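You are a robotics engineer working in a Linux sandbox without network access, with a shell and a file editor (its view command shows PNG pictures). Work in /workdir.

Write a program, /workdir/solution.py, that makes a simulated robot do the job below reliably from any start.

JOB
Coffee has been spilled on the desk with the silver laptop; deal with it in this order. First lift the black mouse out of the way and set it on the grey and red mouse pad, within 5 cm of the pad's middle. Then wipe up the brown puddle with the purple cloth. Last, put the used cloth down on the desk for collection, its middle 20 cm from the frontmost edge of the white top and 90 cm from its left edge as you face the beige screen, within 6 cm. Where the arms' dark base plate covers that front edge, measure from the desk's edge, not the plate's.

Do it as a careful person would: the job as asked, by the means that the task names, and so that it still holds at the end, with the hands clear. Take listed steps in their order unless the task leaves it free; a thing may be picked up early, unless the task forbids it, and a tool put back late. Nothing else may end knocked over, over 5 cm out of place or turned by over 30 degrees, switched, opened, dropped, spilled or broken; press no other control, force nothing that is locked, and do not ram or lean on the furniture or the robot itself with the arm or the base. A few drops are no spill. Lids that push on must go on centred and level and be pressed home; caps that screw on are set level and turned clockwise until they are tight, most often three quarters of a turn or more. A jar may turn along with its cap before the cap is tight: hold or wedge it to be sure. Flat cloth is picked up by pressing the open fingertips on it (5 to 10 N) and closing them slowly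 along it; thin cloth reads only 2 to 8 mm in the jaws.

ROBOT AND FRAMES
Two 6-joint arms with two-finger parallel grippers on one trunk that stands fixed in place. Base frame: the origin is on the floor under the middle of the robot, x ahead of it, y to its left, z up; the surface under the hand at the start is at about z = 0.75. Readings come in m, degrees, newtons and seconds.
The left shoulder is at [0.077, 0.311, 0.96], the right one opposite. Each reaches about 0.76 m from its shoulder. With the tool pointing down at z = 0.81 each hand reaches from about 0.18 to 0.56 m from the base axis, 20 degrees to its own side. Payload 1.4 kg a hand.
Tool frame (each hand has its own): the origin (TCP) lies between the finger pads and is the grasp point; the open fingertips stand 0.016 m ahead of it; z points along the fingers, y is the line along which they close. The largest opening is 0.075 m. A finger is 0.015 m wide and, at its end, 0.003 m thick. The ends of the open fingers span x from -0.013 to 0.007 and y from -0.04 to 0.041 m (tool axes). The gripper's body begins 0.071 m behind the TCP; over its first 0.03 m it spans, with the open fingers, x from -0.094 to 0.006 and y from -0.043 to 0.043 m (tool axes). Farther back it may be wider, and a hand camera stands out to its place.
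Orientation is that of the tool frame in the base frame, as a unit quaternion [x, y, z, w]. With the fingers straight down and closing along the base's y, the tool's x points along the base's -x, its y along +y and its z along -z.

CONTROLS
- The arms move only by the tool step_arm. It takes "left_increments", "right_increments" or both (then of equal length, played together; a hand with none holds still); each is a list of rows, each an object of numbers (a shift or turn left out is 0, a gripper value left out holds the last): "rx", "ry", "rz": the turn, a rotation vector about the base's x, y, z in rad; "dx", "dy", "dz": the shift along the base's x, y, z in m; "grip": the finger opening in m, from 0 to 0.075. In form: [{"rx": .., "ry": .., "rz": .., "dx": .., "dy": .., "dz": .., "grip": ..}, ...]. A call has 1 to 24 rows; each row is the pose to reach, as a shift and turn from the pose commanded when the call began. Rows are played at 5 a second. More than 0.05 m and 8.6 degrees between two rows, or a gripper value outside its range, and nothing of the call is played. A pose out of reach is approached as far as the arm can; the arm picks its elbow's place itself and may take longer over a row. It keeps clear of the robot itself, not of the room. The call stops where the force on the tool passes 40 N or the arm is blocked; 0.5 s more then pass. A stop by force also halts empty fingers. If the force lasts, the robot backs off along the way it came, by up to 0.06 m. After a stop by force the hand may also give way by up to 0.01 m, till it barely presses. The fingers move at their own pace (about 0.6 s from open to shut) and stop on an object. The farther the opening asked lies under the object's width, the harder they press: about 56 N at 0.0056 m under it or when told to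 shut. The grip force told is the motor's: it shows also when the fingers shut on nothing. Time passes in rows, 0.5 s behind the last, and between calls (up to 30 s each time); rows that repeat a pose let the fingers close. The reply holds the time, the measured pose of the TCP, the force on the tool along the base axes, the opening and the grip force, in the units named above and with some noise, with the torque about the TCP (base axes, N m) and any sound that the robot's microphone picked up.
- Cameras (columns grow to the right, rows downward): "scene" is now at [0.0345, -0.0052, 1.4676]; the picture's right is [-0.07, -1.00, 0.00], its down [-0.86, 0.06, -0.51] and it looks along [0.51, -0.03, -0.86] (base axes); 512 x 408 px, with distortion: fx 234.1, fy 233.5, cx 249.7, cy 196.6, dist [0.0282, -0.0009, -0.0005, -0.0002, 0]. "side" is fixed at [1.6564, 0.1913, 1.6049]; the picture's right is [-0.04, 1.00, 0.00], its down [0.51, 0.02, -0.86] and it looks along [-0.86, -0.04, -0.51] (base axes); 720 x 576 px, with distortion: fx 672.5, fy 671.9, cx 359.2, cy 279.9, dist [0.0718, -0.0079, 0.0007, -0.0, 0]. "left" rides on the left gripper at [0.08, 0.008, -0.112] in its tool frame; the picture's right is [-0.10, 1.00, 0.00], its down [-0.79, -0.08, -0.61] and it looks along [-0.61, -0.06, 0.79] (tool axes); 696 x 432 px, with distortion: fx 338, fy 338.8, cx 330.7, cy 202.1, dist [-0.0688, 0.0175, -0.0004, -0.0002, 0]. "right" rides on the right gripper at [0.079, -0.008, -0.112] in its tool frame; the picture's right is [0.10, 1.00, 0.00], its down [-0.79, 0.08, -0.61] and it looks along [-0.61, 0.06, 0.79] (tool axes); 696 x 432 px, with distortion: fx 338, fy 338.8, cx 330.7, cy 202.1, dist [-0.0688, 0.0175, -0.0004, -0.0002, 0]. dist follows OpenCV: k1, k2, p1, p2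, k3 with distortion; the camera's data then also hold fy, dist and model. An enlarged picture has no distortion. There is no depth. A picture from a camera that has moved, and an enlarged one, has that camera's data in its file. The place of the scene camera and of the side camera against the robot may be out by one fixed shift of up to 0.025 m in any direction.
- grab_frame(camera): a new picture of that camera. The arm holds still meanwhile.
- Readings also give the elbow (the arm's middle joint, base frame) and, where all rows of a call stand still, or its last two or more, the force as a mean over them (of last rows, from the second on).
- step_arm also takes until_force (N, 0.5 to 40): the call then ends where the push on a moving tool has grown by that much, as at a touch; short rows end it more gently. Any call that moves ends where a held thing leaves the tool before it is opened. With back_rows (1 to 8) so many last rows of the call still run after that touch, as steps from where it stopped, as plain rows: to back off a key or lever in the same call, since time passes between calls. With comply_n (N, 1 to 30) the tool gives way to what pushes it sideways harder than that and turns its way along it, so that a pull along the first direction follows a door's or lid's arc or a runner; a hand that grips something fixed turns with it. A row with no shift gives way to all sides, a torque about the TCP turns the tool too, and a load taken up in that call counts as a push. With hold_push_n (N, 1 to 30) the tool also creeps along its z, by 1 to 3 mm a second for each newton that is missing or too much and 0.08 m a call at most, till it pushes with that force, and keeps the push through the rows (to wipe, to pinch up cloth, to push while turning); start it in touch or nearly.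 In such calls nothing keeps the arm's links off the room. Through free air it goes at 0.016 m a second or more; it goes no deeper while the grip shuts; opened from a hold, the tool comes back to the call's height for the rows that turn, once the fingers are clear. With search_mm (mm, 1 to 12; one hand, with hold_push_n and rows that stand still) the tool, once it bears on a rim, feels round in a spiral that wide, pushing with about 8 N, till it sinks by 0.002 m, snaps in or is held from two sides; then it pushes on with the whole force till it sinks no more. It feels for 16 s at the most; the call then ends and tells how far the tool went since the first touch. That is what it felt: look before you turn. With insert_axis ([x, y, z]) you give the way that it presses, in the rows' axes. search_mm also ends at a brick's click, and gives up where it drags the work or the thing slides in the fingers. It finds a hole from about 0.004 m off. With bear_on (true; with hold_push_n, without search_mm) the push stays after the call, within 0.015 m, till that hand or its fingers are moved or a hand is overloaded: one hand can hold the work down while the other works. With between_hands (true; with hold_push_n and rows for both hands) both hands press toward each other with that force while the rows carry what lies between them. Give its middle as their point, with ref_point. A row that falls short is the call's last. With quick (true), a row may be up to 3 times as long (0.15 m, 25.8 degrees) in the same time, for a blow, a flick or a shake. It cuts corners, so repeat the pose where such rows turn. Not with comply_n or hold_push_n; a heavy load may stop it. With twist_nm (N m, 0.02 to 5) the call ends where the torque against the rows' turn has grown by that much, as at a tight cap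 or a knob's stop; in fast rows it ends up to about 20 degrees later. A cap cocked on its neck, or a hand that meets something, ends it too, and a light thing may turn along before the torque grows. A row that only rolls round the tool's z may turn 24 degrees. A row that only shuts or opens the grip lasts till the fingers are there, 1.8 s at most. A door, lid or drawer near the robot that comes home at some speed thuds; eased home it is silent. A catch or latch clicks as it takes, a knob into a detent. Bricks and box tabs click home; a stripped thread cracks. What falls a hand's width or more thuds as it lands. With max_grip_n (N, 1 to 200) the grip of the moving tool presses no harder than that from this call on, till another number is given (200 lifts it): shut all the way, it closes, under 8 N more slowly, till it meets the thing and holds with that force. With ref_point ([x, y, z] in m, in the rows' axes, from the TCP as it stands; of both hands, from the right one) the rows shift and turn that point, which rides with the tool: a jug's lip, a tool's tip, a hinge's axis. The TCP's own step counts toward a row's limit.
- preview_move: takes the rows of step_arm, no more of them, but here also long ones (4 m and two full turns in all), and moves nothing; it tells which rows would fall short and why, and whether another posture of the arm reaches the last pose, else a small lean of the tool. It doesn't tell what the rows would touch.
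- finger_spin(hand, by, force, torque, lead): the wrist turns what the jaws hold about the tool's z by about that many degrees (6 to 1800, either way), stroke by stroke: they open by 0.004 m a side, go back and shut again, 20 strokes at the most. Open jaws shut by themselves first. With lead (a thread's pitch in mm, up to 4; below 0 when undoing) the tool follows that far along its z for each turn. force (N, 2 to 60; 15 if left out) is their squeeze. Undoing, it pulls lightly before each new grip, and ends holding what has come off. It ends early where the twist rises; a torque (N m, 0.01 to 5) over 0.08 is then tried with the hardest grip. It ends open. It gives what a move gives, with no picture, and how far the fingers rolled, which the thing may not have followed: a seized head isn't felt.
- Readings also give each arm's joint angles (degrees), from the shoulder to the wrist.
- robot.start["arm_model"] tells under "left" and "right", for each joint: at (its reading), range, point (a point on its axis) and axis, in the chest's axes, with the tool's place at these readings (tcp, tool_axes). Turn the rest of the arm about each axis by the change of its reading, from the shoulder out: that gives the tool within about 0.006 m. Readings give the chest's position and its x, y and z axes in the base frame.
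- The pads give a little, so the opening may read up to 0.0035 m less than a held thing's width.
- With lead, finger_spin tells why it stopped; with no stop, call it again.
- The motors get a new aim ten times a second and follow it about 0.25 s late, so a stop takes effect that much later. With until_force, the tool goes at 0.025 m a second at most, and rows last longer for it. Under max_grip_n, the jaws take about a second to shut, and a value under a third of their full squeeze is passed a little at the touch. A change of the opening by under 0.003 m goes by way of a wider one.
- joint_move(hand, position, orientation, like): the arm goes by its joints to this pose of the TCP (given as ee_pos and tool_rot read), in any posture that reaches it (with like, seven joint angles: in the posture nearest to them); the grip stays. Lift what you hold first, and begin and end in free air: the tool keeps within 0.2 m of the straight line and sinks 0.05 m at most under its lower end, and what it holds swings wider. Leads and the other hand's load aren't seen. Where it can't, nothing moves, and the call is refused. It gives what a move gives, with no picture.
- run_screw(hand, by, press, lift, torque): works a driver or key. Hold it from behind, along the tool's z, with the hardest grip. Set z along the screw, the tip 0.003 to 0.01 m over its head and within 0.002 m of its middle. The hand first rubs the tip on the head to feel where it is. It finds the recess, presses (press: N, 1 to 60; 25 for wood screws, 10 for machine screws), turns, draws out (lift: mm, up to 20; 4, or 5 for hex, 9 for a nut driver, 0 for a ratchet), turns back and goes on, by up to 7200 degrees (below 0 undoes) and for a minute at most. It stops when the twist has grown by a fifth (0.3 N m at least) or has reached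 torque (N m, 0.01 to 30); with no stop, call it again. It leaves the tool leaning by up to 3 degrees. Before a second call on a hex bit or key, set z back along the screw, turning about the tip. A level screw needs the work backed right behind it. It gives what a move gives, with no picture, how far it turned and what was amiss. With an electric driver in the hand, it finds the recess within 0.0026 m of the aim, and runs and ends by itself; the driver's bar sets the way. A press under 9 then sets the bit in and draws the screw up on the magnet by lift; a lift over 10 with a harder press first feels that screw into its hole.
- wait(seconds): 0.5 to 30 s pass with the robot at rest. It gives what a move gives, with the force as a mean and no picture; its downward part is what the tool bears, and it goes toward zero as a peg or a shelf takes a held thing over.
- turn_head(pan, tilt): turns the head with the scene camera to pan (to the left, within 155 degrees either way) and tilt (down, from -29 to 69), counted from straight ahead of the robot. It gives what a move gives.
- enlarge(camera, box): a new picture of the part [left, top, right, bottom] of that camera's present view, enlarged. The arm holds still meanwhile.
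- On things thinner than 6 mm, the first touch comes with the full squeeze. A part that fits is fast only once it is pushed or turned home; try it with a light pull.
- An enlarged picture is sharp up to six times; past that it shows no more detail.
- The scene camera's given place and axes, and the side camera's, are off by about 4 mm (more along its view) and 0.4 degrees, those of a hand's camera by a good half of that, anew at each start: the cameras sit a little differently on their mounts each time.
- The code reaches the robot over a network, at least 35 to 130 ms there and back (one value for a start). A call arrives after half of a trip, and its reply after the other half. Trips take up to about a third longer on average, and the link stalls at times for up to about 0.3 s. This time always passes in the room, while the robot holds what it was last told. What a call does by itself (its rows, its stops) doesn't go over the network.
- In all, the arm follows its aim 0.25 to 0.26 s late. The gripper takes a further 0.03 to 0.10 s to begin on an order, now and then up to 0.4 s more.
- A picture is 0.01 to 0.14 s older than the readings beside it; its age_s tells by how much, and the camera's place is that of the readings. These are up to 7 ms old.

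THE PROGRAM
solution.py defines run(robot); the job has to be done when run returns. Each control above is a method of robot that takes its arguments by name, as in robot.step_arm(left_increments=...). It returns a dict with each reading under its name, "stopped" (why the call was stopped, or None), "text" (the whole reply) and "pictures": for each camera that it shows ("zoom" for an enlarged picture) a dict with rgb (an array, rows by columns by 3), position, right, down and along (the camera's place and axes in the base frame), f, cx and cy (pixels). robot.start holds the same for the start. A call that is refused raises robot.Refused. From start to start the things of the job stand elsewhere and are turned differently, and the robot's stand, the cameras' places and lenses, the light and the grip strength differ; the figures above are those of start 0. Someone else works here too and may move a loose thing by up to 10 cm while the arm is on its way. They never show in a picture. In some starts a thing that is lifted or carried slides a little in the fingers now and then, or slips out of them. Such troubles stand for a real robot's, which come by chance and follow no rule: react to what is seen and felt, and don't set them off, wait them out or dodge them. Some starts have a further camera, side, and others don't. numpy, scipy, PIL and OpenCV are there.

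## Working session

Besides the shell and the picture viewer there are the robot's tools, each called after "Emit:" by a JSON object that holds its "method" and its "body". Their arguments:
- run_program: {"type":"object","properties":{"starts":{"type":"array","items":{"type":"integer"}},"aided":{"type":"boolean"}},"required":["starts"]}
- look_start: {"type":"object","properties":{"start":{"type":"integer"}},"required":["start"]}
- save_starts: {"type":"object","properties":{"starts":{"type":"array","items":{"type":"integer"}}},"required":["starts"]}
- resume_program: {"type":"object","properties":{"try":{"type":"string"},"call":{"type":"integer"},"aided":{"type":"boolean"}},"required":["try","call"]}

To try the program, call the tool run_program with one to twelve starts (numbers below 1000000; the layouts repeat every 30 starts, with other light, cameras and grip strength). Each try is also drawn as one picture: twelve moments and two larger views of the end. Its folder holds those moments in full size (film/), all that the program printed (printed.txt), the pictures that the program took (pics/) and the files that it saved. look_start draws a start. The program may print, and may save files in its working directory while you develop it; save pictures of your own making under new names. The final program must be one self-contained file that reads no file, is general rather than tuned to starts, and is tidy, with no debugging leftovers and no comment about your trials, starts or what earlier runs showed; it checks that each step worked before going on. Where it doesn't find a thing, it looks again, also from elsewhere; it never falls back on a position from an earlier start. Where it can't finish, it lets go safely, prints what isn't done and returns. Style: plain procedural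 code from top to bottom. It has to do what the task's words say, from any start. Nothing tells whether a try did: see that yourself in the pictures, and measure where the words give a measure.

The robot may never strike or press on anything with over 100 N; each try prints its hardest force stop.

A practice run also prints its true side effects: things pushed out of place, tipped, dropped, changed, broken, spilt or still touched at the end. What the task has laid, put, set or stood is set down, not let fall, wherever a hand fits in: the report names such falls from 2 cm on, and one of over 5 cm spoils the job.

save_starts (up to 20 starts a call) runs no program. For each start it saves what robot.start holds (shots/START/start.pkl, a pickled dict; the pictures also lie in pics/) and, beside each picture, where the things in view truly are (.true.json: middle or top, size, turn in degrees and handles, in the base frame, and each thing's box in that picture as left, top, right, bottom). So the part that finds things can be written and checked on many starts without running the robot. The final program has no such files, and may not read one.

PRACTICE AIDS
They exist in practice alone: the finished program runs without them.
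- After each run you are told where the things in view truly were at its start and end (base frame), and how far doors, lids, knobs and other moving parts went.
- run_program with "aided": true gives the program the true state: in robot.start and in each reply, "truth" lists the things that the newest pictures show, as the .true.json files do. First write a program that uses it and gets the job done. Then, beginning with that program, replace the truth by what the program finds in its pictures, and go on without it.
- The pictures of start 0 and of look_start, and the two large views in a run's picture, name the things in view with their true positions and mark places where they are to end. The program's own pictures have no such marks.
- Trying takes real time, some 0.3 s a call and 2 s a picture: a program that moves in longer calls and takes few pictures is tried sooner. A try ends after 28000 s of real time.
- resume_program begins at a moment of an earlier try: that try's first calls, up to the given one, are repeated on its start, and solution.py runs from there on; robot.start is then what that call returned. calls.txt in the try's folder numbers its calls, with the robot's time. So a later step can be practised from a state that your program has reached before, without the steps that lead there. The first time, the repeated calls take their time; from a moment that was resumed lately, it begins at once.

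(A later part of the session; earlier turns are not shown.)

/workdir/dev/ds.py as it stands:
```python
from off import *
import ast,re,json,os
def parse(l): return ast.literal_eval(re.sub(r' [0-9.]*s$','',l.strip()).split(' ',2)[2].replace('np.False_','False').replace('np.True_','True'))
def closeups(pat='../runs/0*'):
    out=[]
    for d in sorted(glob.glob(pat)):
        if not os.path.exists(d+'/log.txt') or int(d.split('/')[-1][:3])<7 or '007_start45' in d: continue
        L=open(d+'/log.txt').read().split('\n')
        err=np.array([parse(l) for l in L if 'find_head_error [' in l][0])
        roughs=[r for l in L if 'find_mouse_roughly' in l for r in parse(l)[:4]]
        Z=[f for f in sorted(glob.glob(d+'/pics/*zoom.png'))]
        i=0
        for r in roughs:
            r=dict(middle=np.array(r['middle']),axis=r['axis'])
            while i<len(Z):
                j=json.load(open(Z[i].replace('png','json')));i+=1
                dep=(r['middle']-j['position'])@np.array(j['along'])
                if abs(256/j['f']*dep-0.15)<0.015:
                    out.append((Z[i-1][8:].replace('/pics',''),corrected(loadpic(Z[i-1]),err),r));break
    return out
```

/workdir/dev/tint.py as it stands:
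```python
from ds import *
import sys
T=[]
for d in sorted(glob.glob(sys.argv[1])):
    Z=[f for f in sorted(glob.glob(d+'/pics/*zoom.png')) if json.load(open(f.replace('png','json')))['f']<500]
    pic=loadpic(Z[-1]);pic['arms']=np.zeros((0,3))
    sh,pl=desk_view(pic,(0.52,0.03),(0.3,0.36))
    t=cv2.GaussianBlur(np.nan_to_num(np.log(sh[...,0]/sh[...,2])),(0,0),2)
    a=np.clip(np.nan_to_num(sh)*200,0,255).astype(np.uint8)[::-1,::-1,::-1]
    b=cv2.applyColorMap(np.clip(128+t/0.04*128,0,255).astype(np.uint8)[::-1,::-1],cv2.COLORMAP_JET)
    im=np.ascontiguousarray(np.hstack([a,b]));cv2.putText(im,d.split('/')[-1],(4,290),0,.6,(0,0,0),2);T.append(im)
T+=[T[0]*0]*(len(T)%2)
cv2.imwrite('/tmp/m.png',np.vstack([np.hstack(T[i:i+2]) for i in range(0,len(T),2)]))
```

Emit:
{"method": "run_program", "body": {"starts": [920,921,922,923,924,925,926,927,928,929]}}

```text
start 920: the program ran to its end; ended at 164 s after 114 calls; force stops 0; side effects: none; picture: runs/035_start920/film.png
truly, at the start (base frame, m): mouse middle [0.53, 0.279, 0.768], turned -159.0 degrees; mouse pad middle [0.593, -0.054, 0.751], its own corners [[0.488, 0.073, 0.752], [0.488, -0.18, 0.752], [0.699, -0.18, 0.752], [0.699, 0.072, 0.752]], 100% lying open; purple cloth middle [0.622, -0.333, 0.757], its own corners [[0.722, -0.418, 0.752], [0.724, -0.413, 0.755], [0.723, -0.409, 0.759], [0.71, -0.418, 0.763]], 26% lying open; desk front strip top [0.246, 0.295, 0.75], turned -90.0 degrees; USB stick middle [0.45, 0.694, 0.754], turned 0.0 degrees; right mouse button middle [0.528, 0.244, 0.773], turned to -0.0 degrees (shut 0.0, open 2.0); scroll wheel middle [0.541, 0.25, 0.774], turned to 0.0 degrees (shut 0.0, open 360.0); left mouse button middle [0.554, 0.254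, 0.774], turned to -0.0 degrees (shut 0.0, open 2.0)
truly, at the end (base frame, m): mouse middle [0.604, -0.051, 0.77], turned -123.0 degrees; mouse pad middle [0.593, -0.054, 0.751], its own corners [[0.488, 0.073, 0.752], [0.488, -0.18, 0.752], [0.699, -0.18, 0.752], [0.699, 0.072, 0.752]], 100% lying open; purple cloth middle [0.309, -0.045, 0.771], its own corners [[0.388, -0.007, 0.754], [0.418, -0.014, 0.752], [0.419, -0.011, 0.755], [0.42, -0.021, 0.76]], 20% lying open; desk front strip top [0.246, 0.295, 0.75], turned -90.0 degrees; USB stick middle [0.45, 0.694, 0.754], turned 0.0 degrees
truly, parts that move: right mouse button turns from 0 (shut) to 2 (open) degrees: -0 at the start, -0 to -0 on the way, -0 at the end; scroll wheel turns from 0 (shut) to 360 (open) degrees: 0 at the start, 0 to 0 on the way, 0 at the end; left mouse button turns from 0 (shut) to 2 (open) degrees: -0 at the start, -0 to -0 on the way, -0 at the end; surface cleaner bottle trigger turns from 0 (shut) to 20 (open) degrees: -0 at the start, -0 to -0 on the way, -0 at the end; laptop lid turns from 0 (shut) to 130 (open) degrees: -0 at the start, -0 to -0 on the way, -0 at the end
Done: mouse on the pad, coffee wiped up, cloth put down.

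start 921: the program ran to its end; ended at 153 s after 102 calls; force stops 0; side effects: none; picture: runs/035_start921/film.png
truly, at the start (base frame, m): mouse middle [0.602, 0.271, 0.768], turned 51.0 degrees; mouse pad middle [0.593, -0.104, 0.751], its own corners [[0.488, 0.023, 0.752], [0.488, -0.23, 0.752], [0.699, -0.23, 0.752], [0.699, 0.022, 0.752]], 100% lying open; purple cloth middle [0.622, -0.383, 0.757], its own corners [[0.722, -0.468, 0.752], [0.724, -0.463, 0.755], [0.723, -0.459, 0.759], [0.71, -0.468, 0.763]], 26% lying open; desk front strip top [0.246, 0.245, 0.75], turned -90.0 degrees; USB stick middle [0.45, 0.644, 0.754], turned 0.0 degrees; surface cleaner bottle trigger middle [0.641, 0.671, 0.93], turned to -0.0 degrees (shut 0.0, open 20.0); scroll wheel middle [0.578, 0.29, 0.774], turned to 0.0 degrees (shut 0.0, open 360.0); right mouse button middle [0.587, 0.302, 0.773], turned to -0.0 degrees (shut 0.0, open 2.0); left mouse button middle [0.569, 0.281, 0.774], turned to -0.0 degrees (shut 0.0, open 2.0); surface cleaner bottle middle [0.63, 0.7, 0.862], turned 110.0 degrees
truly, at the end (base frame, m): mouse middle [0.586, -0.086, 0.77], turned 57.0 degrees; mouse pad middle [0.593, -0.104, 0.751], its own corners [[0.489, 0.022, 0.752], [0.488, -0.23, 0.752], [0.699, -0.23, 0.752], [0.699, 0.022, 0.752]], 100% lying open; purple cloth middle [0.323, -0.098, 0.773], its own corners [[0.415, -0.109, 0.752], [0.429, -0.087, 0.752], [0.442, -0.068, 0.752], [0.441, -0.079, 0.755]], 20% lying open; desk front strip top [0.246, 0.245, 0.75], turned -90.0 degrees; USB stick middle [0.45, 0.644, 0.754], turned 0.0 degrees
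truly, parts that move: surface cleaner bottle trigger turns from 0 (shut) to 20 (open) degrees: -0 at the start, -0 to -0 on the way, -0 at the end; scroll wheel turns from 0 (shut) to 360 (open) degrees: 0 at the start, 0 to 0 on the way, 0 at the end; right mouse button turns from 0 (shut) to 2 (open) degrees: -0 at the start, -0 to -0 on the way, -0 at the end; left mouse button turns from 0 (shut) to 2 (open) degrees: -0 at the start, -0 to -0 on the way, -0 at the end; laptop lid turns from 0 (shut) to 130 (open) degrees: -0 at the start, -0 to -0 on the way, -0 at the end
Done: mouse on the pad, coffee wiped up, cloth put down.

start 922: the program ran to its end; ended at 156 s after 111 calls; force stops 0; side effects: none; picture: runs/035_start922/film.png
truly, at the start (base frame, m): mouse middle [0.679, 0.14, 0.768], turned -79.0 degrees; mouse pad middle [0.593, -0.104, 0.751], its own corners [[0.488, 0.023, 0.752], [0.488, -0.23, 0.752], [0.699, -0.23, 0.752], [0.699, 0.022, 0.752]], 100% lying open; purple cloth middle [0.622, -0.383, 0.757], its own corners [[0.722, -0.468, 0.752], [0.724, -0.463, 0.755], [0.723, -0.459, 0.759], [0.71, -0.468, 0.763]], 26% lying open; desk front strip top [0.246, 0.245, 0.75], turned -90.0 degrees; USB stick middle [0.45, 0.644, 0.754], turned 0.0 degrees; surface cleaner bottle trigger middle [0.641, 0.671, 0.93], turned to -0.0 degrees (shut 0.0, open 20.0)
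truly, at the end (base frame, m): mouse middle [0.601, -0.101, 0.77], turned -130.0 degrees; mouse pad middle [0.593, -0.104, 0.751], its own corners [[0.488, 0.023, 0.752], [0.488, -0.23, 0.752], [0.699, -0.23, 0.752], [0.699, 0.022, 0.752]], 100% lying open; purple cloth middle [0.314, -0.099, 0.77], its own corners [[0.383, -0.127, 0.752], [0.426, -0.065, 0.752], [0.426, -0.06, 0.753], [0.426, -0.077, 0.757]], 21% lying open; desk front strip top [0.246, 0.245, 0.75], turned -90.0 degrees; USB stick middle [0.45, 0.644, 0.754], turned 0.0 degrees
truly, parts that move: surface cleaner bottle trigger turns from 0 (shut) to 20 (open) degrees: -0 at the start, -0 to -0 on the way, -0 at the end; right mouse button turns from 0 (shut) to 2 (open) degrees: -0 at the start, -0 to -0 on the way, -0 at the end; scroll wheel turns from 0 (shut) to 360 (open) degrees: 0 at the start, 0 to 0 on the way, 0 at the end; left mouse button turns from 0 (shut) to 2 (open) degrees: -0 at the start, -0 to -0 on the way, -0 at the end; laptop lid turns from 0 (shut) to 130 (open) degrees: -0 at the start, -0 to -0 on the way, -0 at the end
Done: mouse on the pad, coffee wiped up, cloth put down.

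start 923: the program ran to its end; ended at 153 s after 109 calls; force stops 0; side effects: none; picture: runs/035_start923/film.png
truly, at the start (base frame, m): mouse middle [0.606, 0.282, 0.768], turned 65.0 degrees; mouse pad middle [0.593, -0.104, 0.751], its own corners [[0.488, 0.023, 0.752], [0.488, -0.23, 0.752], [0.699, -0.23, 0.752], [0.699, 0.022, 0.752]], 100% lying open; purple cloth middle [0.622, -0.383, 0.757], its own corners [[0.722, -0.468, 0.752], [0.724, -0.463, 0.755], [0.723, -0.459, 0.759], [0.71, -0.468, 0.763]], 26% lying open; desk front strip top [0.246, 0.245, 0.75], turned -90.0 degrees; USB stick middle [0.45, 0.644, 0.754], turned 0.0 degrees; surface cleaner bottle trigger middle [0.641, 0.671, 0.93], turned to -0.0 degrees (shut 0.0, open 20.0); right mouse button middle [0.584, 0.308, 0.773], turned to -0.0 degrees (shut 0.0, open 2.0); scroll wheel middle [0.578, 0.295, 0.774], turned to -0.0 degrees (shut 0.0, open 360.0); surface cleaner bottle middle [0.63, 0.7, 0.862], turned 110.0 degrees; left mouse button middle [0.572, 0.283, 0.774], turned to -0.0 degrees (shut 0.0, open 2.0)
truly, at the end (base frame, m): mouse middle [0.575, -0.104, 0.77], turned 53.0 degrees; mouse pad middle [0.593, -0.104, 0.751], its own corners [[0.488, 0.023, 0.752], [0.488, -0.23, 0.752], [0.699, -0.23, 0.752], [0.699, 0.022, 0.752]], 100% lying open; purple cloth middle [0.328, -0.083, 0.773], its own corners [[0.377, -0.055, 0.76], [0.434, -0.062, 0.752], [0.441, -0.052, 0.752], [0.44, -0.067, 0.756]], 18% lying open; desk front strip top [0.246, 0.245, 0.75], turned -90.0 degrees; USB stick middle [0.45, 0.644, 0.754], turned 0.0 degrees
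truly, parts that move: surface cleaner bottle trigger turns from 0 (shut) to 20 (open) degrees: -0 at the start, -0 to -0 on the way, -0 at the end; right mouse button turns from 0 (shut) to 2 (open) degrees: -0 at the start, -0 to -0 on the way, -0 at the end; scroll wheel turns from 0 (shut) to 360 (open) degrees: -0 at the start, -0 to -0 on the way, -0 at the end; left mouse button turns from 0 (shut) to 2 (open) degrees: -0 at the start, -0 to -0 on the way, -0 at the end; laptop lid turns from 0 (shut) to 130 (open) degrees: -0 at the start, -0 to -0 on the way, -0 at the end
Done: mouse on the pad, coffee wiped up, cloth put down.

start 924: the program ran to its end; ended at 177 s after 119 calls; force stops 0; side effects: none; picture: runs/035_start924/film.png
truly, at the start (base frame, m): mouse middle [0.568, 0.152, 0.768], turned -25.0 degrees; mouse pad middle [0.593, -0.054, 0.751], its own corners [[0.488, 0.073, 0.752], [0.488, -0.18, 0.752], [0.699, -0.18, 0.752], [0.699, 0.072, 0.752]], 100% lying open; purple cloth middle [0.622, -0.333, 0.757], its own corners [[0.722, -0.418, 0.752], [0.724, -0.413, 0.755], [0.723, -0.409, 0.759], [0.71, -0.418, 0.763]], 26% lying open; desk front strip top [0.246, 0.295, 0.75], turned -90.0 degrees; USB stick middle [0.45, 0.694, 0.754], turned 0.0 degrees; left mouse button middle [0.57, 0.186, 0.774], turned to -0.0 degrees (shut 0.0, open 2.0)
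truly, at the end (base frame, m): mouse middle [0.598, -0.056, 0.77], turned -121.0 degrees; mouse pad middle [0.593, -0.054, 0.751], its own corners [[0.488, 0.073, 0.752], [0.488, -0.18, 0.752], [0.699, -0.18, 0.752], [0.699, 0.072, 0.752]], 100% lying open; purple cloth middle [0.322, -0.043, 0.771], its own corners [[0.428, -0.019, 0.752], [0.428, -0.008, 0.755], [0.425, -0.002, 0.759], [0.428, -0.018, 0.76]], 18% lying open; desk front strip top [0.246, 0.295, 0.75], turned -90.0 degrees; USB stick middle [0.45, 0.694, 0.754], turned 0.0 degrees
truly, parts that move: left mouse button turns from 0 (shut) to 2 (open) degrees: -0 at the start, -0 to -0 on the way, -0 at the end; scroll wheel turns from 0 (shut) to 360 (open) degrees: 0 at the start, 0 to 0 on the way, 0 at the end; right mouse button turns from 0 (shut) to 2 (open) degrees: -0 at the start, -0 to -0 on the way, -0 at the end; laptop lid turns from 0 (shut) to 130 (open) degrees: -0 at the start, -0 to -0 on the way, -0 at the end
Done: mouse on the pad, coffee wiped up, cloth put down.

start 925: the program ran to its end; ended at 162 s after 109 calls; force stops 0; side effects: none; picture: runs/035_start925/film.png
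truly, at the start (base frame, m): mouse middle [0.619, 0.205, 0.768], turned 84.0 degrees; mouse pad middle [0.643, -0.054, 0.751], its own corners [[0.538, 0.073, 0.752], [0.538, -0.18, 0.752], [0.749, -0.18, 0.752], [0.749, 0.072, 0.752]], 100% lying open; purple cloth middle [0.672, -0.333, 0.757], its own corners [[0.772, -0.418, 0.752], [0.774, -0.413, 0.755], [0.773, -0.409, 0.759], [0.76, -0.418, 0.763]], 26% lying open; desk front strip top [0.296, 0.295, 0.75], turned -90.0 degrees; USB stick middle [0.5, 0.694, 0.754], turned 0.0 degrees
truly, at the end (base frame, m): mouse middle [0.629, -0.039, 0.77], turned 58.0 degrees; mouse pad middle [0.643, -0.054, 0.751], its own corners [[0.538, 0.073, 0.752], [0.538, -0.18, 0.752], [0.749, -0.18, 0.752], [0.749, 0.072, 0.752]], 100% lying open; purple cloth middle [0.37, -0.046, 0.77], its own corners [[0.46, -0.023, 0.752], [0.464, -0.019, 0.754], [0.477, -0.008, 0.754], [0.478, -0.022, 0.758]], 21% lying open; desk front strip top [0.296, 0.295, 0.75], turned -90.0 degrees
truly, parts that move: right mouse button turns from 0 (shut) to 2 (open) degrees: -0 at the start, -0 to -0 on the way, -0 at the end; scroll wheel turns from 0 (shut) to 360 (open) degrees: 0 at the start, 0 to 0 on the way, 0 at the end; left mouse button turns from 0 (shut) to 2 (open) degrees: -0 at the start, -0 to -0 on the way, -0 at the end; laptop lid turns from 0 (shut) to 130 (open) degrees: -0 at the start, -0 to -0 on the way, -0 at the end
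Done: mouse on the pad, coffee wiped up, cloth put down.

start 926: the program ran to its end; ended at 157 s after 99 calls; force stops 0; side effects: none; picture: runs/035_start926/film.png
truly, at the start (base frame, m): mouse middle [0.696, 0.3, 0.768], turned -80.0 degrees; mouse pad middle [0.593, -0.054, 0.751], its own corners [[0.488, 0.073, 0.752], [0.488, -0.18, 0.752], [0.699, -0.18, 0.752], [0.699, 0.072, 0.752]], 100% lying open; purple cloth middle [0.622, -0.333, 0.757], its own corners [[0.722, -0.418, 0.752], [0.724, -0.413, 0.755], [0.723, -0.409, 0.759], [0.71, -0.418, 0.763]], 26% lying open; desk front strip top [0.246, 0.295, 0.75], turned -90.0 degrees; USB stick middle [0.45, 0.694, 0.754], turned 0.0 degrees; surface cleaner bottle trigger middle [0.641, 0.721, 0.93], turned to -0.0 degrees (shut 0.0, open 20.0); surface cleaner bottle middle [0.63, 0.75, 0.862], turned 110.0 degrees
truly, at the end (base frame, m): mouse middle [0.6, -0.048, 0.77], turned -121.0 degrees; mouse pad middle [0.593, -0.054, 0.751], its own corners [[0.488, 0.073, 0.752], [0.488, -0.18, 0.752], [0.699, -0.18, 0.752], [0.699, 0.072, 0.752]], 100% lying open; purple cloth middle [0.325, -0.057, 0.772], its own corners [[0.391, -0.016, 0.752], [0.418, -0.056, 0.752], [0.434, -0.08, 0.752], [0.438, -0.079, 0.756]], 20% lying open; desk front strip top [0.246, 0.295, 0.75], turned -90.0 degrees; USB stick middle [0.45, 0.694, 0.754], turned 0.0 degrees
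truly, parts that move: surface cleaner bottle trigger turns from 0 (shut) to 20 (open) degrees: -0 at the start, -0 to -0 on the way, -0 at the end; right mouse button turns from 0 (shut) to 2 (open) degrees: -0 at the start, -0 to -0 on the way, -0 at the end; scroll wheel turns from 0 (shut) to 360 (open) degrees: 0 at the start, 0 to 0 on the way, 0 at the end; left mouse button turns from 0 (shut) to 2 (open) degrees: -0 at the start, -0 to -0 on the way, -0 at the end; laptop lid turns from 0 (shut) to 130 (open) degrees: -0 at the start, -0 to -0 on the way, -0 at the end
Done: mouse on the pad, coffee wiped up, cloth put down.

start 927: the program ran to its end; ended at 183 s after 132 calls; force stops 0; side effects: none; picture: runs/035_start927/film.png
truly, at the start (base frame, m): mouse middle [0.697, 0.316, 0.768], turned -106.0 degrees; mouse pad middle [0.593, -0.104, 0.751], its own corners [[0.488, 0.023, 0.752], [0.488, -0.23, 0.752], [0.699, -0.23, 0.752], [0.699, 0.022, 0.752]], 100% lying open; purple cloth middle [0.622, -0.383, 0.757], its own corners [[0.722, -0.468, 0.752], [0.724, -0.463, 0.755], [0.723, -0.459, 0.759], [0.71, -0.468, 0.763]], 26% lying open; desk front strip top [0.246, 0.245, 0.75], turned -90.0 degrees; USB stick middle [0.45, 0.644, 0.754], turned 0.0 degrees; surface cleaner bottle trigger middle [0.641, 0.671, 0.93], turned to -0.0 degrees (shut 0.0, open 20.0)
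truly, at the end (base frame, m): mouse middle [0.601, -0.102, 0.77], turned -124.0 degrees; mouse pad middle [0.593, -0.104, 0.751], its own corners [[0.488, 0.023, 0.752], [0.488, -0.23, 0.752], [0.699, -0.23, 0.752], [0.699, 0.022, 0.752]], 100% lying open; purple cloth middle [0.314, -0.083, 0.77], its own corners [[0.367, -0.078, 0.754], [0.422, -0.075, 0.752], [0.427, -0.05, 0.752], [0.427, -0.063, 0.758]], 22% lying open; desk front strip top [0.246, 0.245, 0.75], turned -90.0 degrees; USB stick middle [0.45, 0.644, 0.754], turned 0.0 degrees
truly, parts that move: surface cleaner bottle trigger turns from 0 (shut) to 20 (open) degrees: -0 at the start, -0 to -0 on the way, -0 at the end; right mouse button turns from 0 (shut) to 2 (open) degrees: -0 at the start, -0 to -0 on the way, -0 at the end; scroll wheel turns from 0 (shut) to 360 (open) degrees: 0 at the start, 0 to 0.9 on the way, 0.9 at the end; left mouse button turns from 0 (shut) to 2 (open) degrees: -0 at the start, -0 to -0 on the way, -0 at the end; laptop lid turns from 0 (shut) to 130 (open) degrees: -0 at the start, -0 to -0 on the way, -0 at the end
Done: mouse on the pad, coffee wiped up, cloth put down.

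start 928: the program ran to its end; ended at 183 s after 111 calls; force stops 0; side effects: none; picture: runs/035_start928/film.png
truly, at the start (base frame, m): mouse middle [0.608, 0.281, 0.768], turned 21.0 degrees; mouse pad middle [0.643, -0.054, 0.751], its own corners [[0.538, 0.073, 0.752], [0.538, -0.18, 0.752], [0.749, -0.18, 0.752], [0.749, 0.072, 0.752]], 100% lying open; purple cloth middle [0.672, -0.333, 0.757], its own corners [[0.772, -0.418, 0.752], [0.774, -0.413, 0.755], [0.773, -0.409, 0.759], [0.76, -0.418, 0.763]], 26% lying open; desk front strip top [0.296, 0.295, 0.75], turned -90.0 degrees; USB stick middle [0.5, 0.694, 0.754], turned 0.0 degrees; left mouse button middle [0.585, 0.306, 0.774], turned to -0.0 degrees (shut 0.0, open 2.0); scroll wheel middle [0.597, 0.31, 0.774], turned to 0.0 degrees (shut 0.0, open 360.0); right mouse button middle [0.611, 0.316, 0.773], turned to -0.0 degrees (shut 0.0, open 2.0); surface cleaner bottle trigger middle [0.691, 0.721, 0.93], turned to -0.0 degrees (shut 0.0, open 20.0); surface cleaner bottle middle [0.68, 0.75, 0.862], turned 110.0 degrees
truly, at the end (base frame, m): mouse middle [0.634, -0.042, 0.77], turned 60.0 degrees; mouse pad middle [0.643, -0.054, 0.751], its own corners [[0.538, 0.073, 0.752], [0.538, -0.18, 0.752], [0.749, -0.18, 0.752], [0.749, 0.072, 0.752]], 100% lying open; purple cloth middle [0.359, -0.032, 0.771], its own corners [[0.422, 0.005, 0.752], [0.468, -0.003, 0.752], [0.469, 0.003, 0.755], [0.47, -0.011, 0.761]], 20% lying open; desk front strip top [0.296, 0.295, 0.75], turned -90.0 degrees
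truly, parts that move: left mouse button turns from 0 (shut) to 2 (open) degrees: -0 at the start, -0 to -0 on the way, -0 at the end; scroll wheel turns from 0 (shut) to 360 (open) degrees: 0 at the start, 0 to 0 on the way, 0 at the end; right mouse button turns from 0 (shut) to 2 (open) degrees: -0 at the start, -0 to -0 on the way, -0 at the end; surface cleaner bottle trigger turns from 0 (shut) to 20 (open) degrees: -0 at the start, -0 to -0 on the way, -0 at the end; laptop lid turns from 0 (shut) to 130 (open) degrees: -0 at the start, -0 to -0 on the way, -0 at the end
Done: mouse on the pad, coffee wiped up, cloth put down.

start 929: the program ran to its end; ended at 166 s after 106 calls; force stops 0; side effects: none; picture: runs/035_start929/film.png
truly, at the start (base frame, m): mouse middle [0.693, 0.32, 0.768], turned 87.0 degrees; mouse pad middle [0.593, -0.054, 0.751], its own corners [[0.488, 0.073, 0.752], [0.488, -0.18, 0.752], [0.699, -0.18, 0.752], [0.699, 0.072, 0.752]], 100% lying open; purple cloth middle [0.622, -0.333, 0.757], its own corners [[0.722, -0.418, 0.752], [0.724, -0.413, 0.755], [0.723, -0.409, 0.759], [0.71, -0.418, 0.763]], 26% lying open; desk front strip top [0.246, 0.295, 0.75], turned -90.0 degrees; USB stick middle [0.45, 0.694, 0.754], turned 0.0 degrees
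truly, at the end (base frame, m): mouse middle [0.597, -0.055, 0.772], turned 59.0 degrees; mouse pad middle [0.593, -0.054, 0.751], its own corners [[0.488, 0.073, 0.752], [0.488, -0.18, 0.752], [0.699, -0.18, 0.752], [0.699, 0.072, 0.752]], 100% lying open; purple cloth middle [0.318, -0.036, 0.776], its own corners [[0.394, 0.004, 0.752], [0.397, 0.013, 0.752], [0.407, 0.028, 0.754], [0.412, 0.012, 0.752]], 16% lying open; desk front strip top [0.246, 0.295, 0.75], turned -90.0 degrees; USB stick middle [0.45, 0.694, 0.754], turned 0.0 degrees
truly, parts that move: left mouse button turns from 0 (shut) to 2 (open) degrees: -0 at the start, -0 to -0 on the way, -0 at the end; scroll wheel turns from 0 (shut) to 360 (open) degrees: 0 at the start, 0 to 0 on the way, 0 at the end; right mouse button turns from 0 (shut) to 2 (open) degrees: -0 at the start, -0 to -0 on the way, -0 at the end; laptop lid turns from 0 (shut) to 130 (open) degrees: -0 at the start, -0 to -0 on the way, -0 at the end; surface cleaner bottle trigger turns from 0 (shut) to 20 (open) degrees: -0 at the start, -0 to -0 on the way, -0 at the end
Done: mouse on the pad, coffee wiped up, cloth put down.
```

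```bash
cd /workdir; md5sum solution.py dev/final_candidate3.py; cd dev; python3 tint.py '../runs/035_*'; ls ../runs | grep '^035'; awk '{printf "%s%s%.1f ", $1, substr($4,1,1), $2-t; t=$2}' ../runs/035_start927/calls.txt; echo; cat ../runs/035_start927/printed.txt; ls ../runs/035_start927 ../runs/035_start927/pics ../runs/035_start927/film
```

```text
b093f3e3699dcc478032fd71e57b730b  solution.py
b093f3e3699dcc478032fd71e57b730b  dev/final_candidate3.py
035_start920
035_start921
035_start922
035_start923
035_start924
035_start925
035_start926
035_start927
035_start928
035_start929
1s1.6 2s2.3 3t1.1 4g0.1 5g0.1 6e0.1 7s4.0 8t1.7 9g0.0 10g0.1 11s3.7 12t1.7 13g0.0 14e0.1 15e0.4 16e0.9 17s4.5 18g0.1 19s2.1 20g0.0 21s1.1 22s1.2 23s0.9 24s0.8 25s0.7 26s1.6 27s1.4 28s1.2 29s2.1 30s2.0 31s1.6 32s3.5 33e0.1 34e0.4 35s3.9 36g0.0 37s2.1 38g0.0 39s1.4 40s1.2 41s0.9 42s0.8 43s0.7 44s1.8 45s1.3 46s1.2 47s1.5 48s1.6 49s1.5 50s1.4 51s1.3 52s0.8 53s0.8 54s0.9 55s1.6 56s1.7 57s4.4 58e0.0 59e0.5 60e0.9 61e0.9 62e0.2 63e0.2 64s3.2 65s1.4 66e0.0 67s0.9 68s0.8 69s0.7 70s0.9 71s0.8 72s0.7 73s0.8 74s1.3 75s4.6 76s1.4 77s2.0 78s4.1 79s2.6 80s1.9 81s0.7 82s0.7 83s0.8 84s0.8 85s0.7 86s1.4 87s5.3 88s1.4 89s1.5 90s2.4 91e0.0 92s2.6 93s1.8 94s0.7 95s0.8 96s0.7 97s0.8 98s0.7 99s0.8 100s1.3 101s5.4 102s1.3 103s1.8 104s2.3 105e0.1 106s2.3 107s1.8 108s0.7 109s0.8 110s0.8 111s0.7 112s0.7 113s0.8 114s1.4 115s5.3 116s1.5 117s1.5 118s2.4 119e0.0 120s1.2 121s1.9 122s0.8 123s0.7 124s0.8 125s0.7 126s6.4 127s1.7 128s3.2 129e0.0 130e0.2 131e0.4 132e1.1 
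Done: mouse on the pad, coffee wiped up, cloth put down.
../runs/035_start927:
calls.txt
film
film.png
pics
printed.txt
solution.py

../runs/035_start927/film:
00_0s.png
01_5s.png
02_11s.png
03_22s.png
04_39s.png
05_58s.png
06_70s.png
07_87s.png
08_108s.png
09_133s.png
10_159s.png
11_183s.png

../runs/035_start927/pics:
000_left.json
000_left.png
000_right.json
000_right.png
000_scene.json
000_scene.png
000_side.json
000_side.png
005_scene.json
005_scene.png
006_scene.json
006_scene.png
007_zoom.json
007_zoom.png
011_scene.json
011_scene.png
012_scene.json
012_scene.png
016_scene.json
016_scene.png
017_zoom.json
017_zoom.png
018_zoom.json
018_zoom.png
019_zoom.json
019_zoom.png
022_left.json
022_left.png
024_left.json
024_left.png
040_zoom.json
040_zoom.png
041_zoom.json
041_zoom.png
044_left.json
044_left.png
046_left.json
046_left.png
071_zoom.json
071_zoom.png
072_zoom.json
072_zoom.png
073_zoom.json
073_zoom.png
074_zoom.json
074_zoom.png
075_zoom.json
075_zoom.png
076_zoom.json
076_zoom.png
080_zoom.json
080_zoom.png
110_zoom.json
110_zoom.png
127_zoom.json
127_zoom.png
143_zoom.json
143_zoom.png
155_zoom.json
155_zoom.png
156_zoom.json
156_zoom.png
157_zoom.json
157_zoom.png
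158_zoom.json
158_zoom.png
```

View /tmp/m.png

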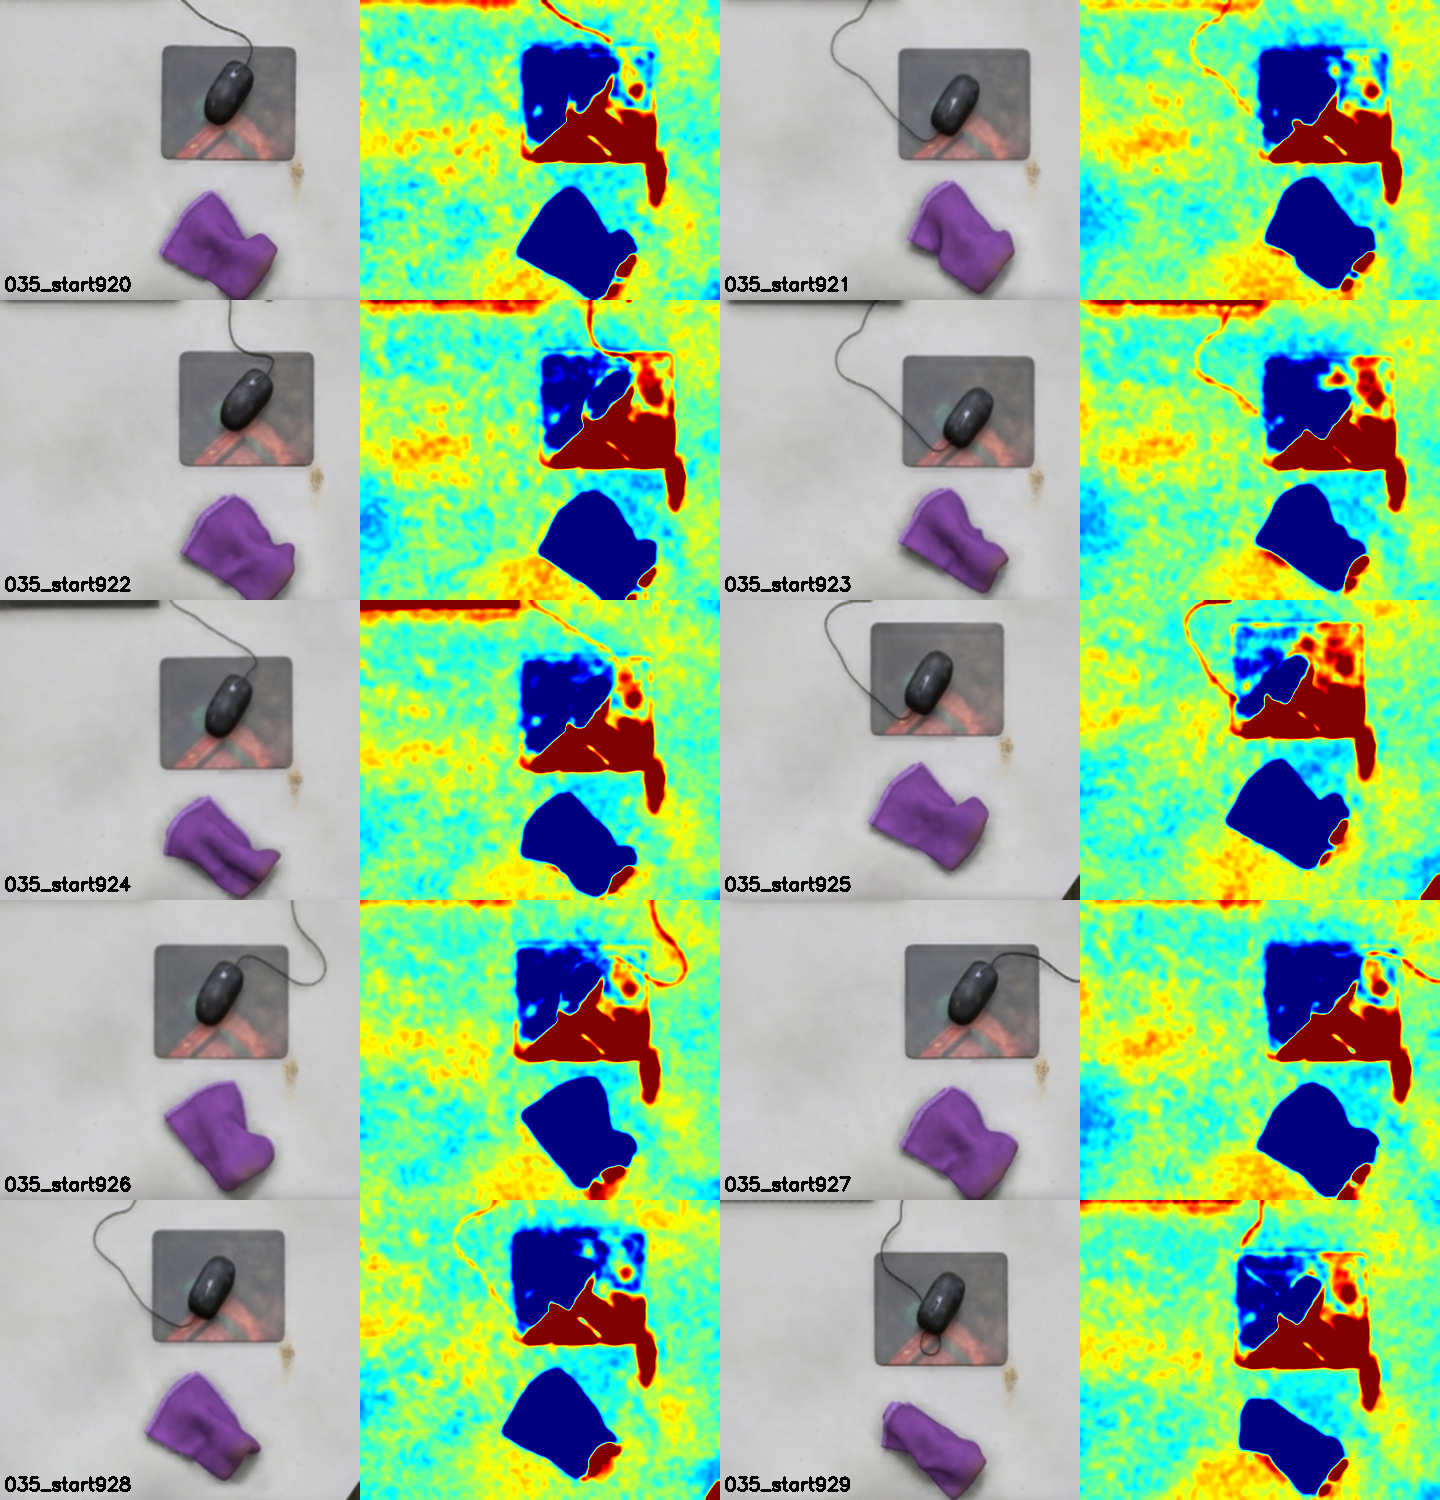

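```bash
cd /workdir; sed -n 17,58p runs/035_start927/calls.txt; cat dev/d_job.py | sed -n 1,260p
```

```text
17 22.4 s step_arm
18 22.5 s grab_frame
19 24.6 s step_arm
20 24.6 s grab_frame
21 25.7 s step_arm
22 26.9 s step_arm
23 27.8 s step_arm
24 28.6 s step_arm
25 29.3 s step_arm
26 30.9 s step_arm
27 32.3 s step_arm
28 33.5 s step_arm
29 35.6 s step_arm
30 37.6 s step_arm
31 39.2 s step_arm
32 42.7 s step_arm
33 42.8 s enlarge
34 43.2 s enlarge
35 47.1 s step_arm
36 47.1 s grab_frame
37 49.2 s step_arm
38 49.2 s grab_frame
39 50.6 s step_arm
40 51.8 s step_arm
41 52.7 s step_arm
42 53.5 s step_arm
43 54.2 s step_arm
44 56.0 s step_arm
45 57.3 s step_arm
46 58.5 s step_arm
47 60.0 s step_arm
48 61.6 s step_arm
49 63.1 s step_arm
50 64.5 s step_arm
51 65.8 s step_arm
52 66.6 s step_arm
53 67.4 s step_arm
54 68.3 s step_arm
55 69.9 s step_arm
56 71.6 s step_arm
57 76.0 s step_arm
58 76.0 s enlarge
# ---------------------------------------------------------------- the mouse

def plan_grasp(hand, mouse, goal, standing):
    """The most level grasp across the mouse's flanks that the arm reaches here and at the goal.

    Where reach allows, the fingertips come to lie behind the buttons.
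    """
    flip, pitch, slant, along = (grid.ravel() for grid in np.meshgrid(
        [0, 180], np.arange(10, 46, 5.0), np.arange(-8, 9, 2.0), np.linspace(-0.026, 0.004, 7)))
    heading = wrap(mouse["axis"] + flip)
    height = 0.018 + 0.036 * np.abs(np.sin(np.radians(slant)))
    rot = tool(heading, pitch, slant)
    place = mouse["middle"] + along[:, None] * flat(heading) + height[:, None] * UP
    beyond, roll = strain(hand, place, rot)
    usable = (beyond < 0) & (off_side(hand, place, rot) < 0.002) & (np.abs(roll) < 105)
    usable &= (place + rot @ HAND_CAMERA)[:, 0] > PLATE_FRONT + 0.05
    for point in standing:
        usable &= apart(place - 0.28 * rot[..., 2], point) > 0.1
    if not usable.any():
        return None

    out = outward(hand, goal)
    short = strain(hand, goal + along[:, None] * out + 0.02 * UP, tool(bearing(out), pitch))[0].clip(0)
    cost = np.abs(slant) + 0.1 * pitch + 150 * np.abs(along - np.where(flip, 0.004, -0.016))
    cost += 100 * short + 700 * (short - 0.022).clip(0) + 200 * (beyond + 0.012).clip(0)
    best = np.where(usable, cost, np.inf).argmin()
    return dict(place=place[best], rot=rot[best], pitch=pitch[best], along=along[best])


def line_up(robot, hand, mouse, place, rot, desk):
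    """Close in on a pose at the mouse, and measure the hand's error twice with its camera.

    False if the mouse has moved or the two looks disagree.
    """
    aside = 0.058 * -rot[2, 2] - 0.02
    views, hand_error[hand] = [], np.zeros((2, 3))
    for offset, step, leeway in (([aside, 0, -0.11], 0.03, 0.035), ([aside / 2, 0, -0.055], 0.01, 0.012)):
        if not settle(robot, hand, *trued(hand, place + rot @ offset, rot), 0.004, step=step):
            return False
        pic = robot.grab_frame(camera=hand)["pictures"][hand]
        views.append(find_room_edges(pic, *pose(hand)))
        guess, tilt = hand_error[hand][0], find_hand_tilt(views, desk)
        shift = find_hand_shift(pic, pose(hand)[0], tilt, mouse, guess)
        if shift is None or np.linalg.norm(shift - guess) > leeway:
            return False
        hand_error[hand] = shift, tilt
    return True


def turn_mouse(robot, hand, mouse, desk):
    """Nudge one end of the mouse so that it points more toward the arm. False if that can't be done.

    The near end is pushed sideways or, where the mouse lies crosswise, the far end outward.
    The shut fingers point in at the flank, so that only their tips touch it, below the buttons.
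    """
    out = bearing(mouse["middle"] - ARM_BASE[hand])
    askew = wrap(mouse["axis"] - out, 180)
    side = np.sign(askew)
    lever, toward, push, aside = (0.035, -10, -25, -10) if abs(askew) > 66 else (-0.033, 90, 120, 20)
    inward = flat(out + side * toward)
    touch = at_height(mouse["middle"] + lever * flat(out + askew) - 0.036 * inward, 0.021)
    if abs(askew) < 12 or strain(hand, touch, leaning(hand, touch))[0] > 0.012:
        return False
    over = at_height(mouse["middle"] - 0.03 * flat(out), 0.035)
    if not line_up(robot, hand, mouse, over, leaning(hand, over - 0.04 * flat(out)), desk):
        return True
    touch, rot = trued(hand, touch, leaning(hand, touch, side * aside))
    start, end = touch - 0.03 * inward, touch + 0.038 * flat(out + side * push)
    set_grip(robot, hand, [0])
    if settle(robot, hand, start + 0.06 * UP, rot) and settle(robot, hand, start, rot, 0.003, step=0.015):
        settle(robot, hand, touch, rot, 0.003, step=0.008)
        settle(robot, hand, end, rot, step=0.006)
        settle(robot, hand, end - 0.02 * inward, rot, step=0.01)
    return True


def pick_mouse(robot, hand, mouse, grasp, desk):
    """Slide the open fingers down the mouse's flanks, rest their tips on the desk and grip."""
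    place, rot = grasp["place"], grasp["rot"]
    if not line_up(robot, hand, mouse, place, rot, desk) or off_side(hand, place, rot) > 0.005:
        return False
    place, rot = trued(hand, place, rot)
    for back in (0.04, 0.02, 0.006):
        if not settle(robot, hand, place - back * grasp["rot"][:, 2], rot, 0.0015, 8, step=0.008):
            return False
    touch_down(robot, hand, place, rot, 0.025)
    set_grip(robot, hand, [MOUSE_GRIP, MOUSE_GRIP], force=30)
    return holding(hand) and gap(hand) > MOUSE_GRIP + 0.002


def carry_mouse(robot, hand, grasp, goal):
    """Carry the mouse low to the goal, and lower it until it rests there."""
    start, rot = pose(hand)
    if settle(robot, hand, start + MOUSE_LIFT * UP, rot, 0.004, step=0.012):
        out = outward(hand, goal)
        place, rot = at_height(goal + grasp["along"] * out, start[2] - DESK_Z), tool(bearing(out), grasp["pitch"])
        if settle(robot, hand, place + MOUSE_LIFT * UP, rot, step=0.02, leg=5) and holding(hand):
            settle(robot, hand, place + 0.012 * UP, rot, 0.003, 3, step=0.008)


def set_mouse_on_pad(robot, desk):
    for tries_left in range(14, -1, -1):
        found = search(robot, lambda pic: see_mouse_and_pad(robot, pic))
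        if found is None:
            return False
        mouse, pad = found
        miss = apart(mouse["middle"], pad["middle"])
        if miss < 0.036 or not tries_left:
            return miss < 0.045
        hand = better_hand(mouse["middle"], pad["middle"], MOUSE_REACH)
        grasp = plan_grasp(hand, mouse, pad["middle"], desk["standing"])
        if grasp is None:
            if not turn_mouse(robot, hand, mouse, desk):
                return miss < 0.045
            continue
        if pick_mouse(robot, hand, mouse, grasp, desk):
            carry_mouse(robot, hand, grasp, pad["middle"])
        if holding(hand):
            touch_down(robot, hand, *pose(hand), 0.06)
        set_grip(robot, hand, [OPEN, OPEN])


# ---------------------------------------------------------------- the cloth

def pick_cloth(robot, hand, cloth):
    """Press the open fingertips on the cloth's middle, close them slowly and lift."""
    out = outward(hand, cloth["middle"])
    beyond = apart(cloth["middle"], ARM_BASE[hand]) - CLOTH_REACH
    place = cloth["middle"] - max(beyond, 0.015) * out
    rot = leaning(hand, place)
    if not (move(robot, hand, at_height(place - 0.02 * out, 0.12), rot)
            and settle(robot, hand, at_height(place, 0.06), rot, step=0.02)
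            and cloth_still_there(look(robot, place, 0.4), cloth)):
        return False
    touch_down(robot, hand, place, rot, 0.05)
    pressed = press(robot, hand, 5.5)
    set_grip(robot, hand, np.linspace(0.07, 0, 8))
    if gap(hand) < CLOTH_GRIP:
        set_grip(robot, hand, [OPEN])
        pressed += press(robot, hand, 3)
        set_grip(robot, hand, np.linspace(0.07, 0, 8))
    ease_off(robot, hand, pressed)
    settle(robot, hand, at_height(place - 0.03 * out, CLOTH_LIFT), rot, 0.012, step=0.02)
    return holding(hand)


def carry_cloth(robot, hand, place):
    settle(robot, hand, at_height(place, CLOTH_LIFT), leaning(hand, place), 0.02, step=0.025)
    return holding(hand)


def lay_cloth(robot, hand, place):
    """Lower the cloth until it lies on the desk, then open slowly."""
    rot = leaning(hand, place)
    if holding(hand) and carry_cloth(robot, hand, place):
        settle(robot, hand, at_height(place, 0.055), rot, 0.008, 2, step=0.015)
        touch_down(robot, hand, place, rot, 0.025)
        set_grip(robot, hand, [0.03, 0.05, OPEN])


def rub(robot, hand, wet, pad):
    """Press the cloth on the wet places and rub in circles, a little away from the pad."""
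    middle = wet.mean(0)
    out = outward(hand, middle)
    middle += 0.015 * flat(bearing(middle - pad["middle"])) - 0.015 * out
    middle -= max(apart(middle, ARM_BASE[hand]) - CLOTH_REACH, 0) * out
    rot = leaning(hand, middle + 0.02 * out)
    if not carry_cloth(robot, hand, middle):
        return False
    settle(robot, hand, at_height(middle, 0.055), rot, 0.01, 2, step=0.02)
    touch_down(robot, hand, middle, rot, 0.04)
    pressed = press(robot, hand, 6)
    circles = [min(0.05, 0.017 * k, 0.017 * (24 - k)) * flat(36 * k) for k in range(1, 25)]
    play(robot, hand, [row(shift) for shift in circles])
    ease_off(robot, hand, pressed)
    return holding(hand) and carry_cloth(robot, hand, middle)


def rub_until_clean(robot, hand, puddle, pad):
    """Rub until no coffee shows, and once more to dry the desk."""
    wet, middle = puddle, puddle.mean(0)
    aside = ARM_BASE[hand] + max(apart(middle, ARM_BASE[hand]) - 0.24, 0.2) * outward(hand, middle)
    if not carry_cloth(robot, hand, aside):
        return False
    for _ in range(5):
        if not (rub(robot, hand, wet if len(wet) else puddle, pad) and carry_cloth(robot, hand, aside)):
            return False
        smears = find_smears(look(robot, middle, 0.2), puddle)
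        if smears is not None and len(smears) + len(wet) == 0:
            return True
        wet = puddle if smears is None else smears
    return False


def wipe_up_coffee(robot, puddle, spot):
    """Wipe with a hand that reaches the puddle, and lay the cloth at spot. True if the desk is clean."""
    for _ in range(6):
        pad, cloth = search(robot, find_pad), search(robot, find_cloth)
        if pad is None or cloth is None:
            return False
        hand = better_hand(cloth["middle"], puddle.mean(0), CLOTH_REACH)
        if apart(puddle.mean(0), ARM_BASE[hand]) > CLOTH_REACH + 0.03:
            between = search(robot, lambda pic: find_handover_spot(pic, spot))
            if between is None:
                return False
            if pick_cloth(robot, hand, cloth):
                lay_cloth(robot, hand, between)
        elif pick_cloth(robot, hand, cloth):
            clean = rub_until_clean(robot, hand, puddle, pad)
            lay_cloth(robot, hand, spot)
            if clean:
                return True
    return False


def put_cloth_down(robot, spot):
    """See where the cloth lies, and take it up again until that is the collection spot."""
    for tries_left in range(5, -1, -1):
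        cloth = search(robot, find_cloth)
        if cloth is None:
            return False
        miss = apart(cloth["middle"], spot)
        if miss < 0.03 or not tries_left:
            return miss < 0.05
        hand = better_hand(cloth["middle"], spot, CLOTH_REACH)
        if pick_cloth(robot, hand, cloth):
            lay_cloth(robot, hand, spot)


# ---------------------------------------------------------------- the job

def do_job(robot):
    """The three steps in their order. Gives what is not done, or None."""
    for hand in ARM_BASE:
        park(robot, hand)
    calibrate_head(robot)
    desk = survey_desk(robot)
    if desk is None:
        return "all three steps, as the desk's edges were not found"
    spot = desk["spot"]

    if not set_mouse_on_pad(robot, desk):
        return "the mouse is not on the middle of its pad, so the coffee is not wiped up nor the cloth put down"

    puddle = search(robot, find_puddle)
    if puddle is None:
        return "the puddle was not found, so the coffee is not wiped up nor the cloth put down"
    if not wipe_up_coffee(robot, puddle, spot):
        return "the coffee is not all wiped up, and the cloth may not be at the collection spot"

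    if not put_cloth_down(robot, spot):
        return "the cloth is not at the collection spot"
    if not set_mouse_on_pad(robot, desk):
        return "the mouse is no longer on the middle of its pad"
    return None


def run(robot):
    now.clear()
    now.update(robot.start)
```

```bash
cd /workdir/dev; cat tint.py; cat ../runs/035_start927/pics/158_zoom.json; echo; cat ../runs/035_start927/pics/000_scene.json
```

```text
from ds import *
import sys
T=[]
for d in sorted(glob.glob(sys.argv[1])):
    Z=[f for f in sorted(glob.glob(d+'/pics/*zoom.png')) if json.load(open(f.replace('png','json')))['f']<500]
    pic=loadpic(Z[-1]);pic['arms']=np.zeros((0,3))
    sh,pl=desk_view(pic,(0.52,0.03),(0.3,0.36))
    t=cv2.GaussianBlur(np.nan_to_num(np.log(sh[...,0]/sh[...,2])),(0,0),2)
    a=np.clip(np.nan_to_num(sh)*200,0,255).astype(np.uint8)[::-1,::-1,::-1]
    b=cv2.applyColorMap(np.clip(128+t/0.04*128,0,255).astype(np.uint8)[::-1,::-1],cv2.COLORMAP_JET)
    im=np.ascontiguousarray(np.hstack([a,b]));cv2.putText(im,d.split('/')[-1],(4,290),0,.6,(0,0,0),2);T.append(im)
T+=[T[0]*0]*(len(T)%2)
cv2.imwrite('/tmp/m.png',np.vstack([np.hstack(T[i:i+2]) for i in range(0,len(T),2)]))
{"position": [0.0242, -0.0001, 1.459], "right": [-0.0011, -1.0, 0.0], "down": [-0.9134, 0.001, -0.407], "along": [0.407, -0.0004, -0.9134], "f": 1482.8, "cx": 69.2, "cy": 632.5, "age_s": 0.04}
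{"position": [0.0194, -0.0005, 1.4557], "right": [-0.0069, -1.0, 0.0], "down": [-0.932, 0.0064, -0.3624], "along": [0.3623, -0.0025, -0.932], "f": 207.9, "cx": 249.7, "cy": 196.6, "fy": 207.3, "dist": [0.0282, -0.0009, -0.0005, -0.0002, 0], "model": "radial", "age_s": 0.048}
```

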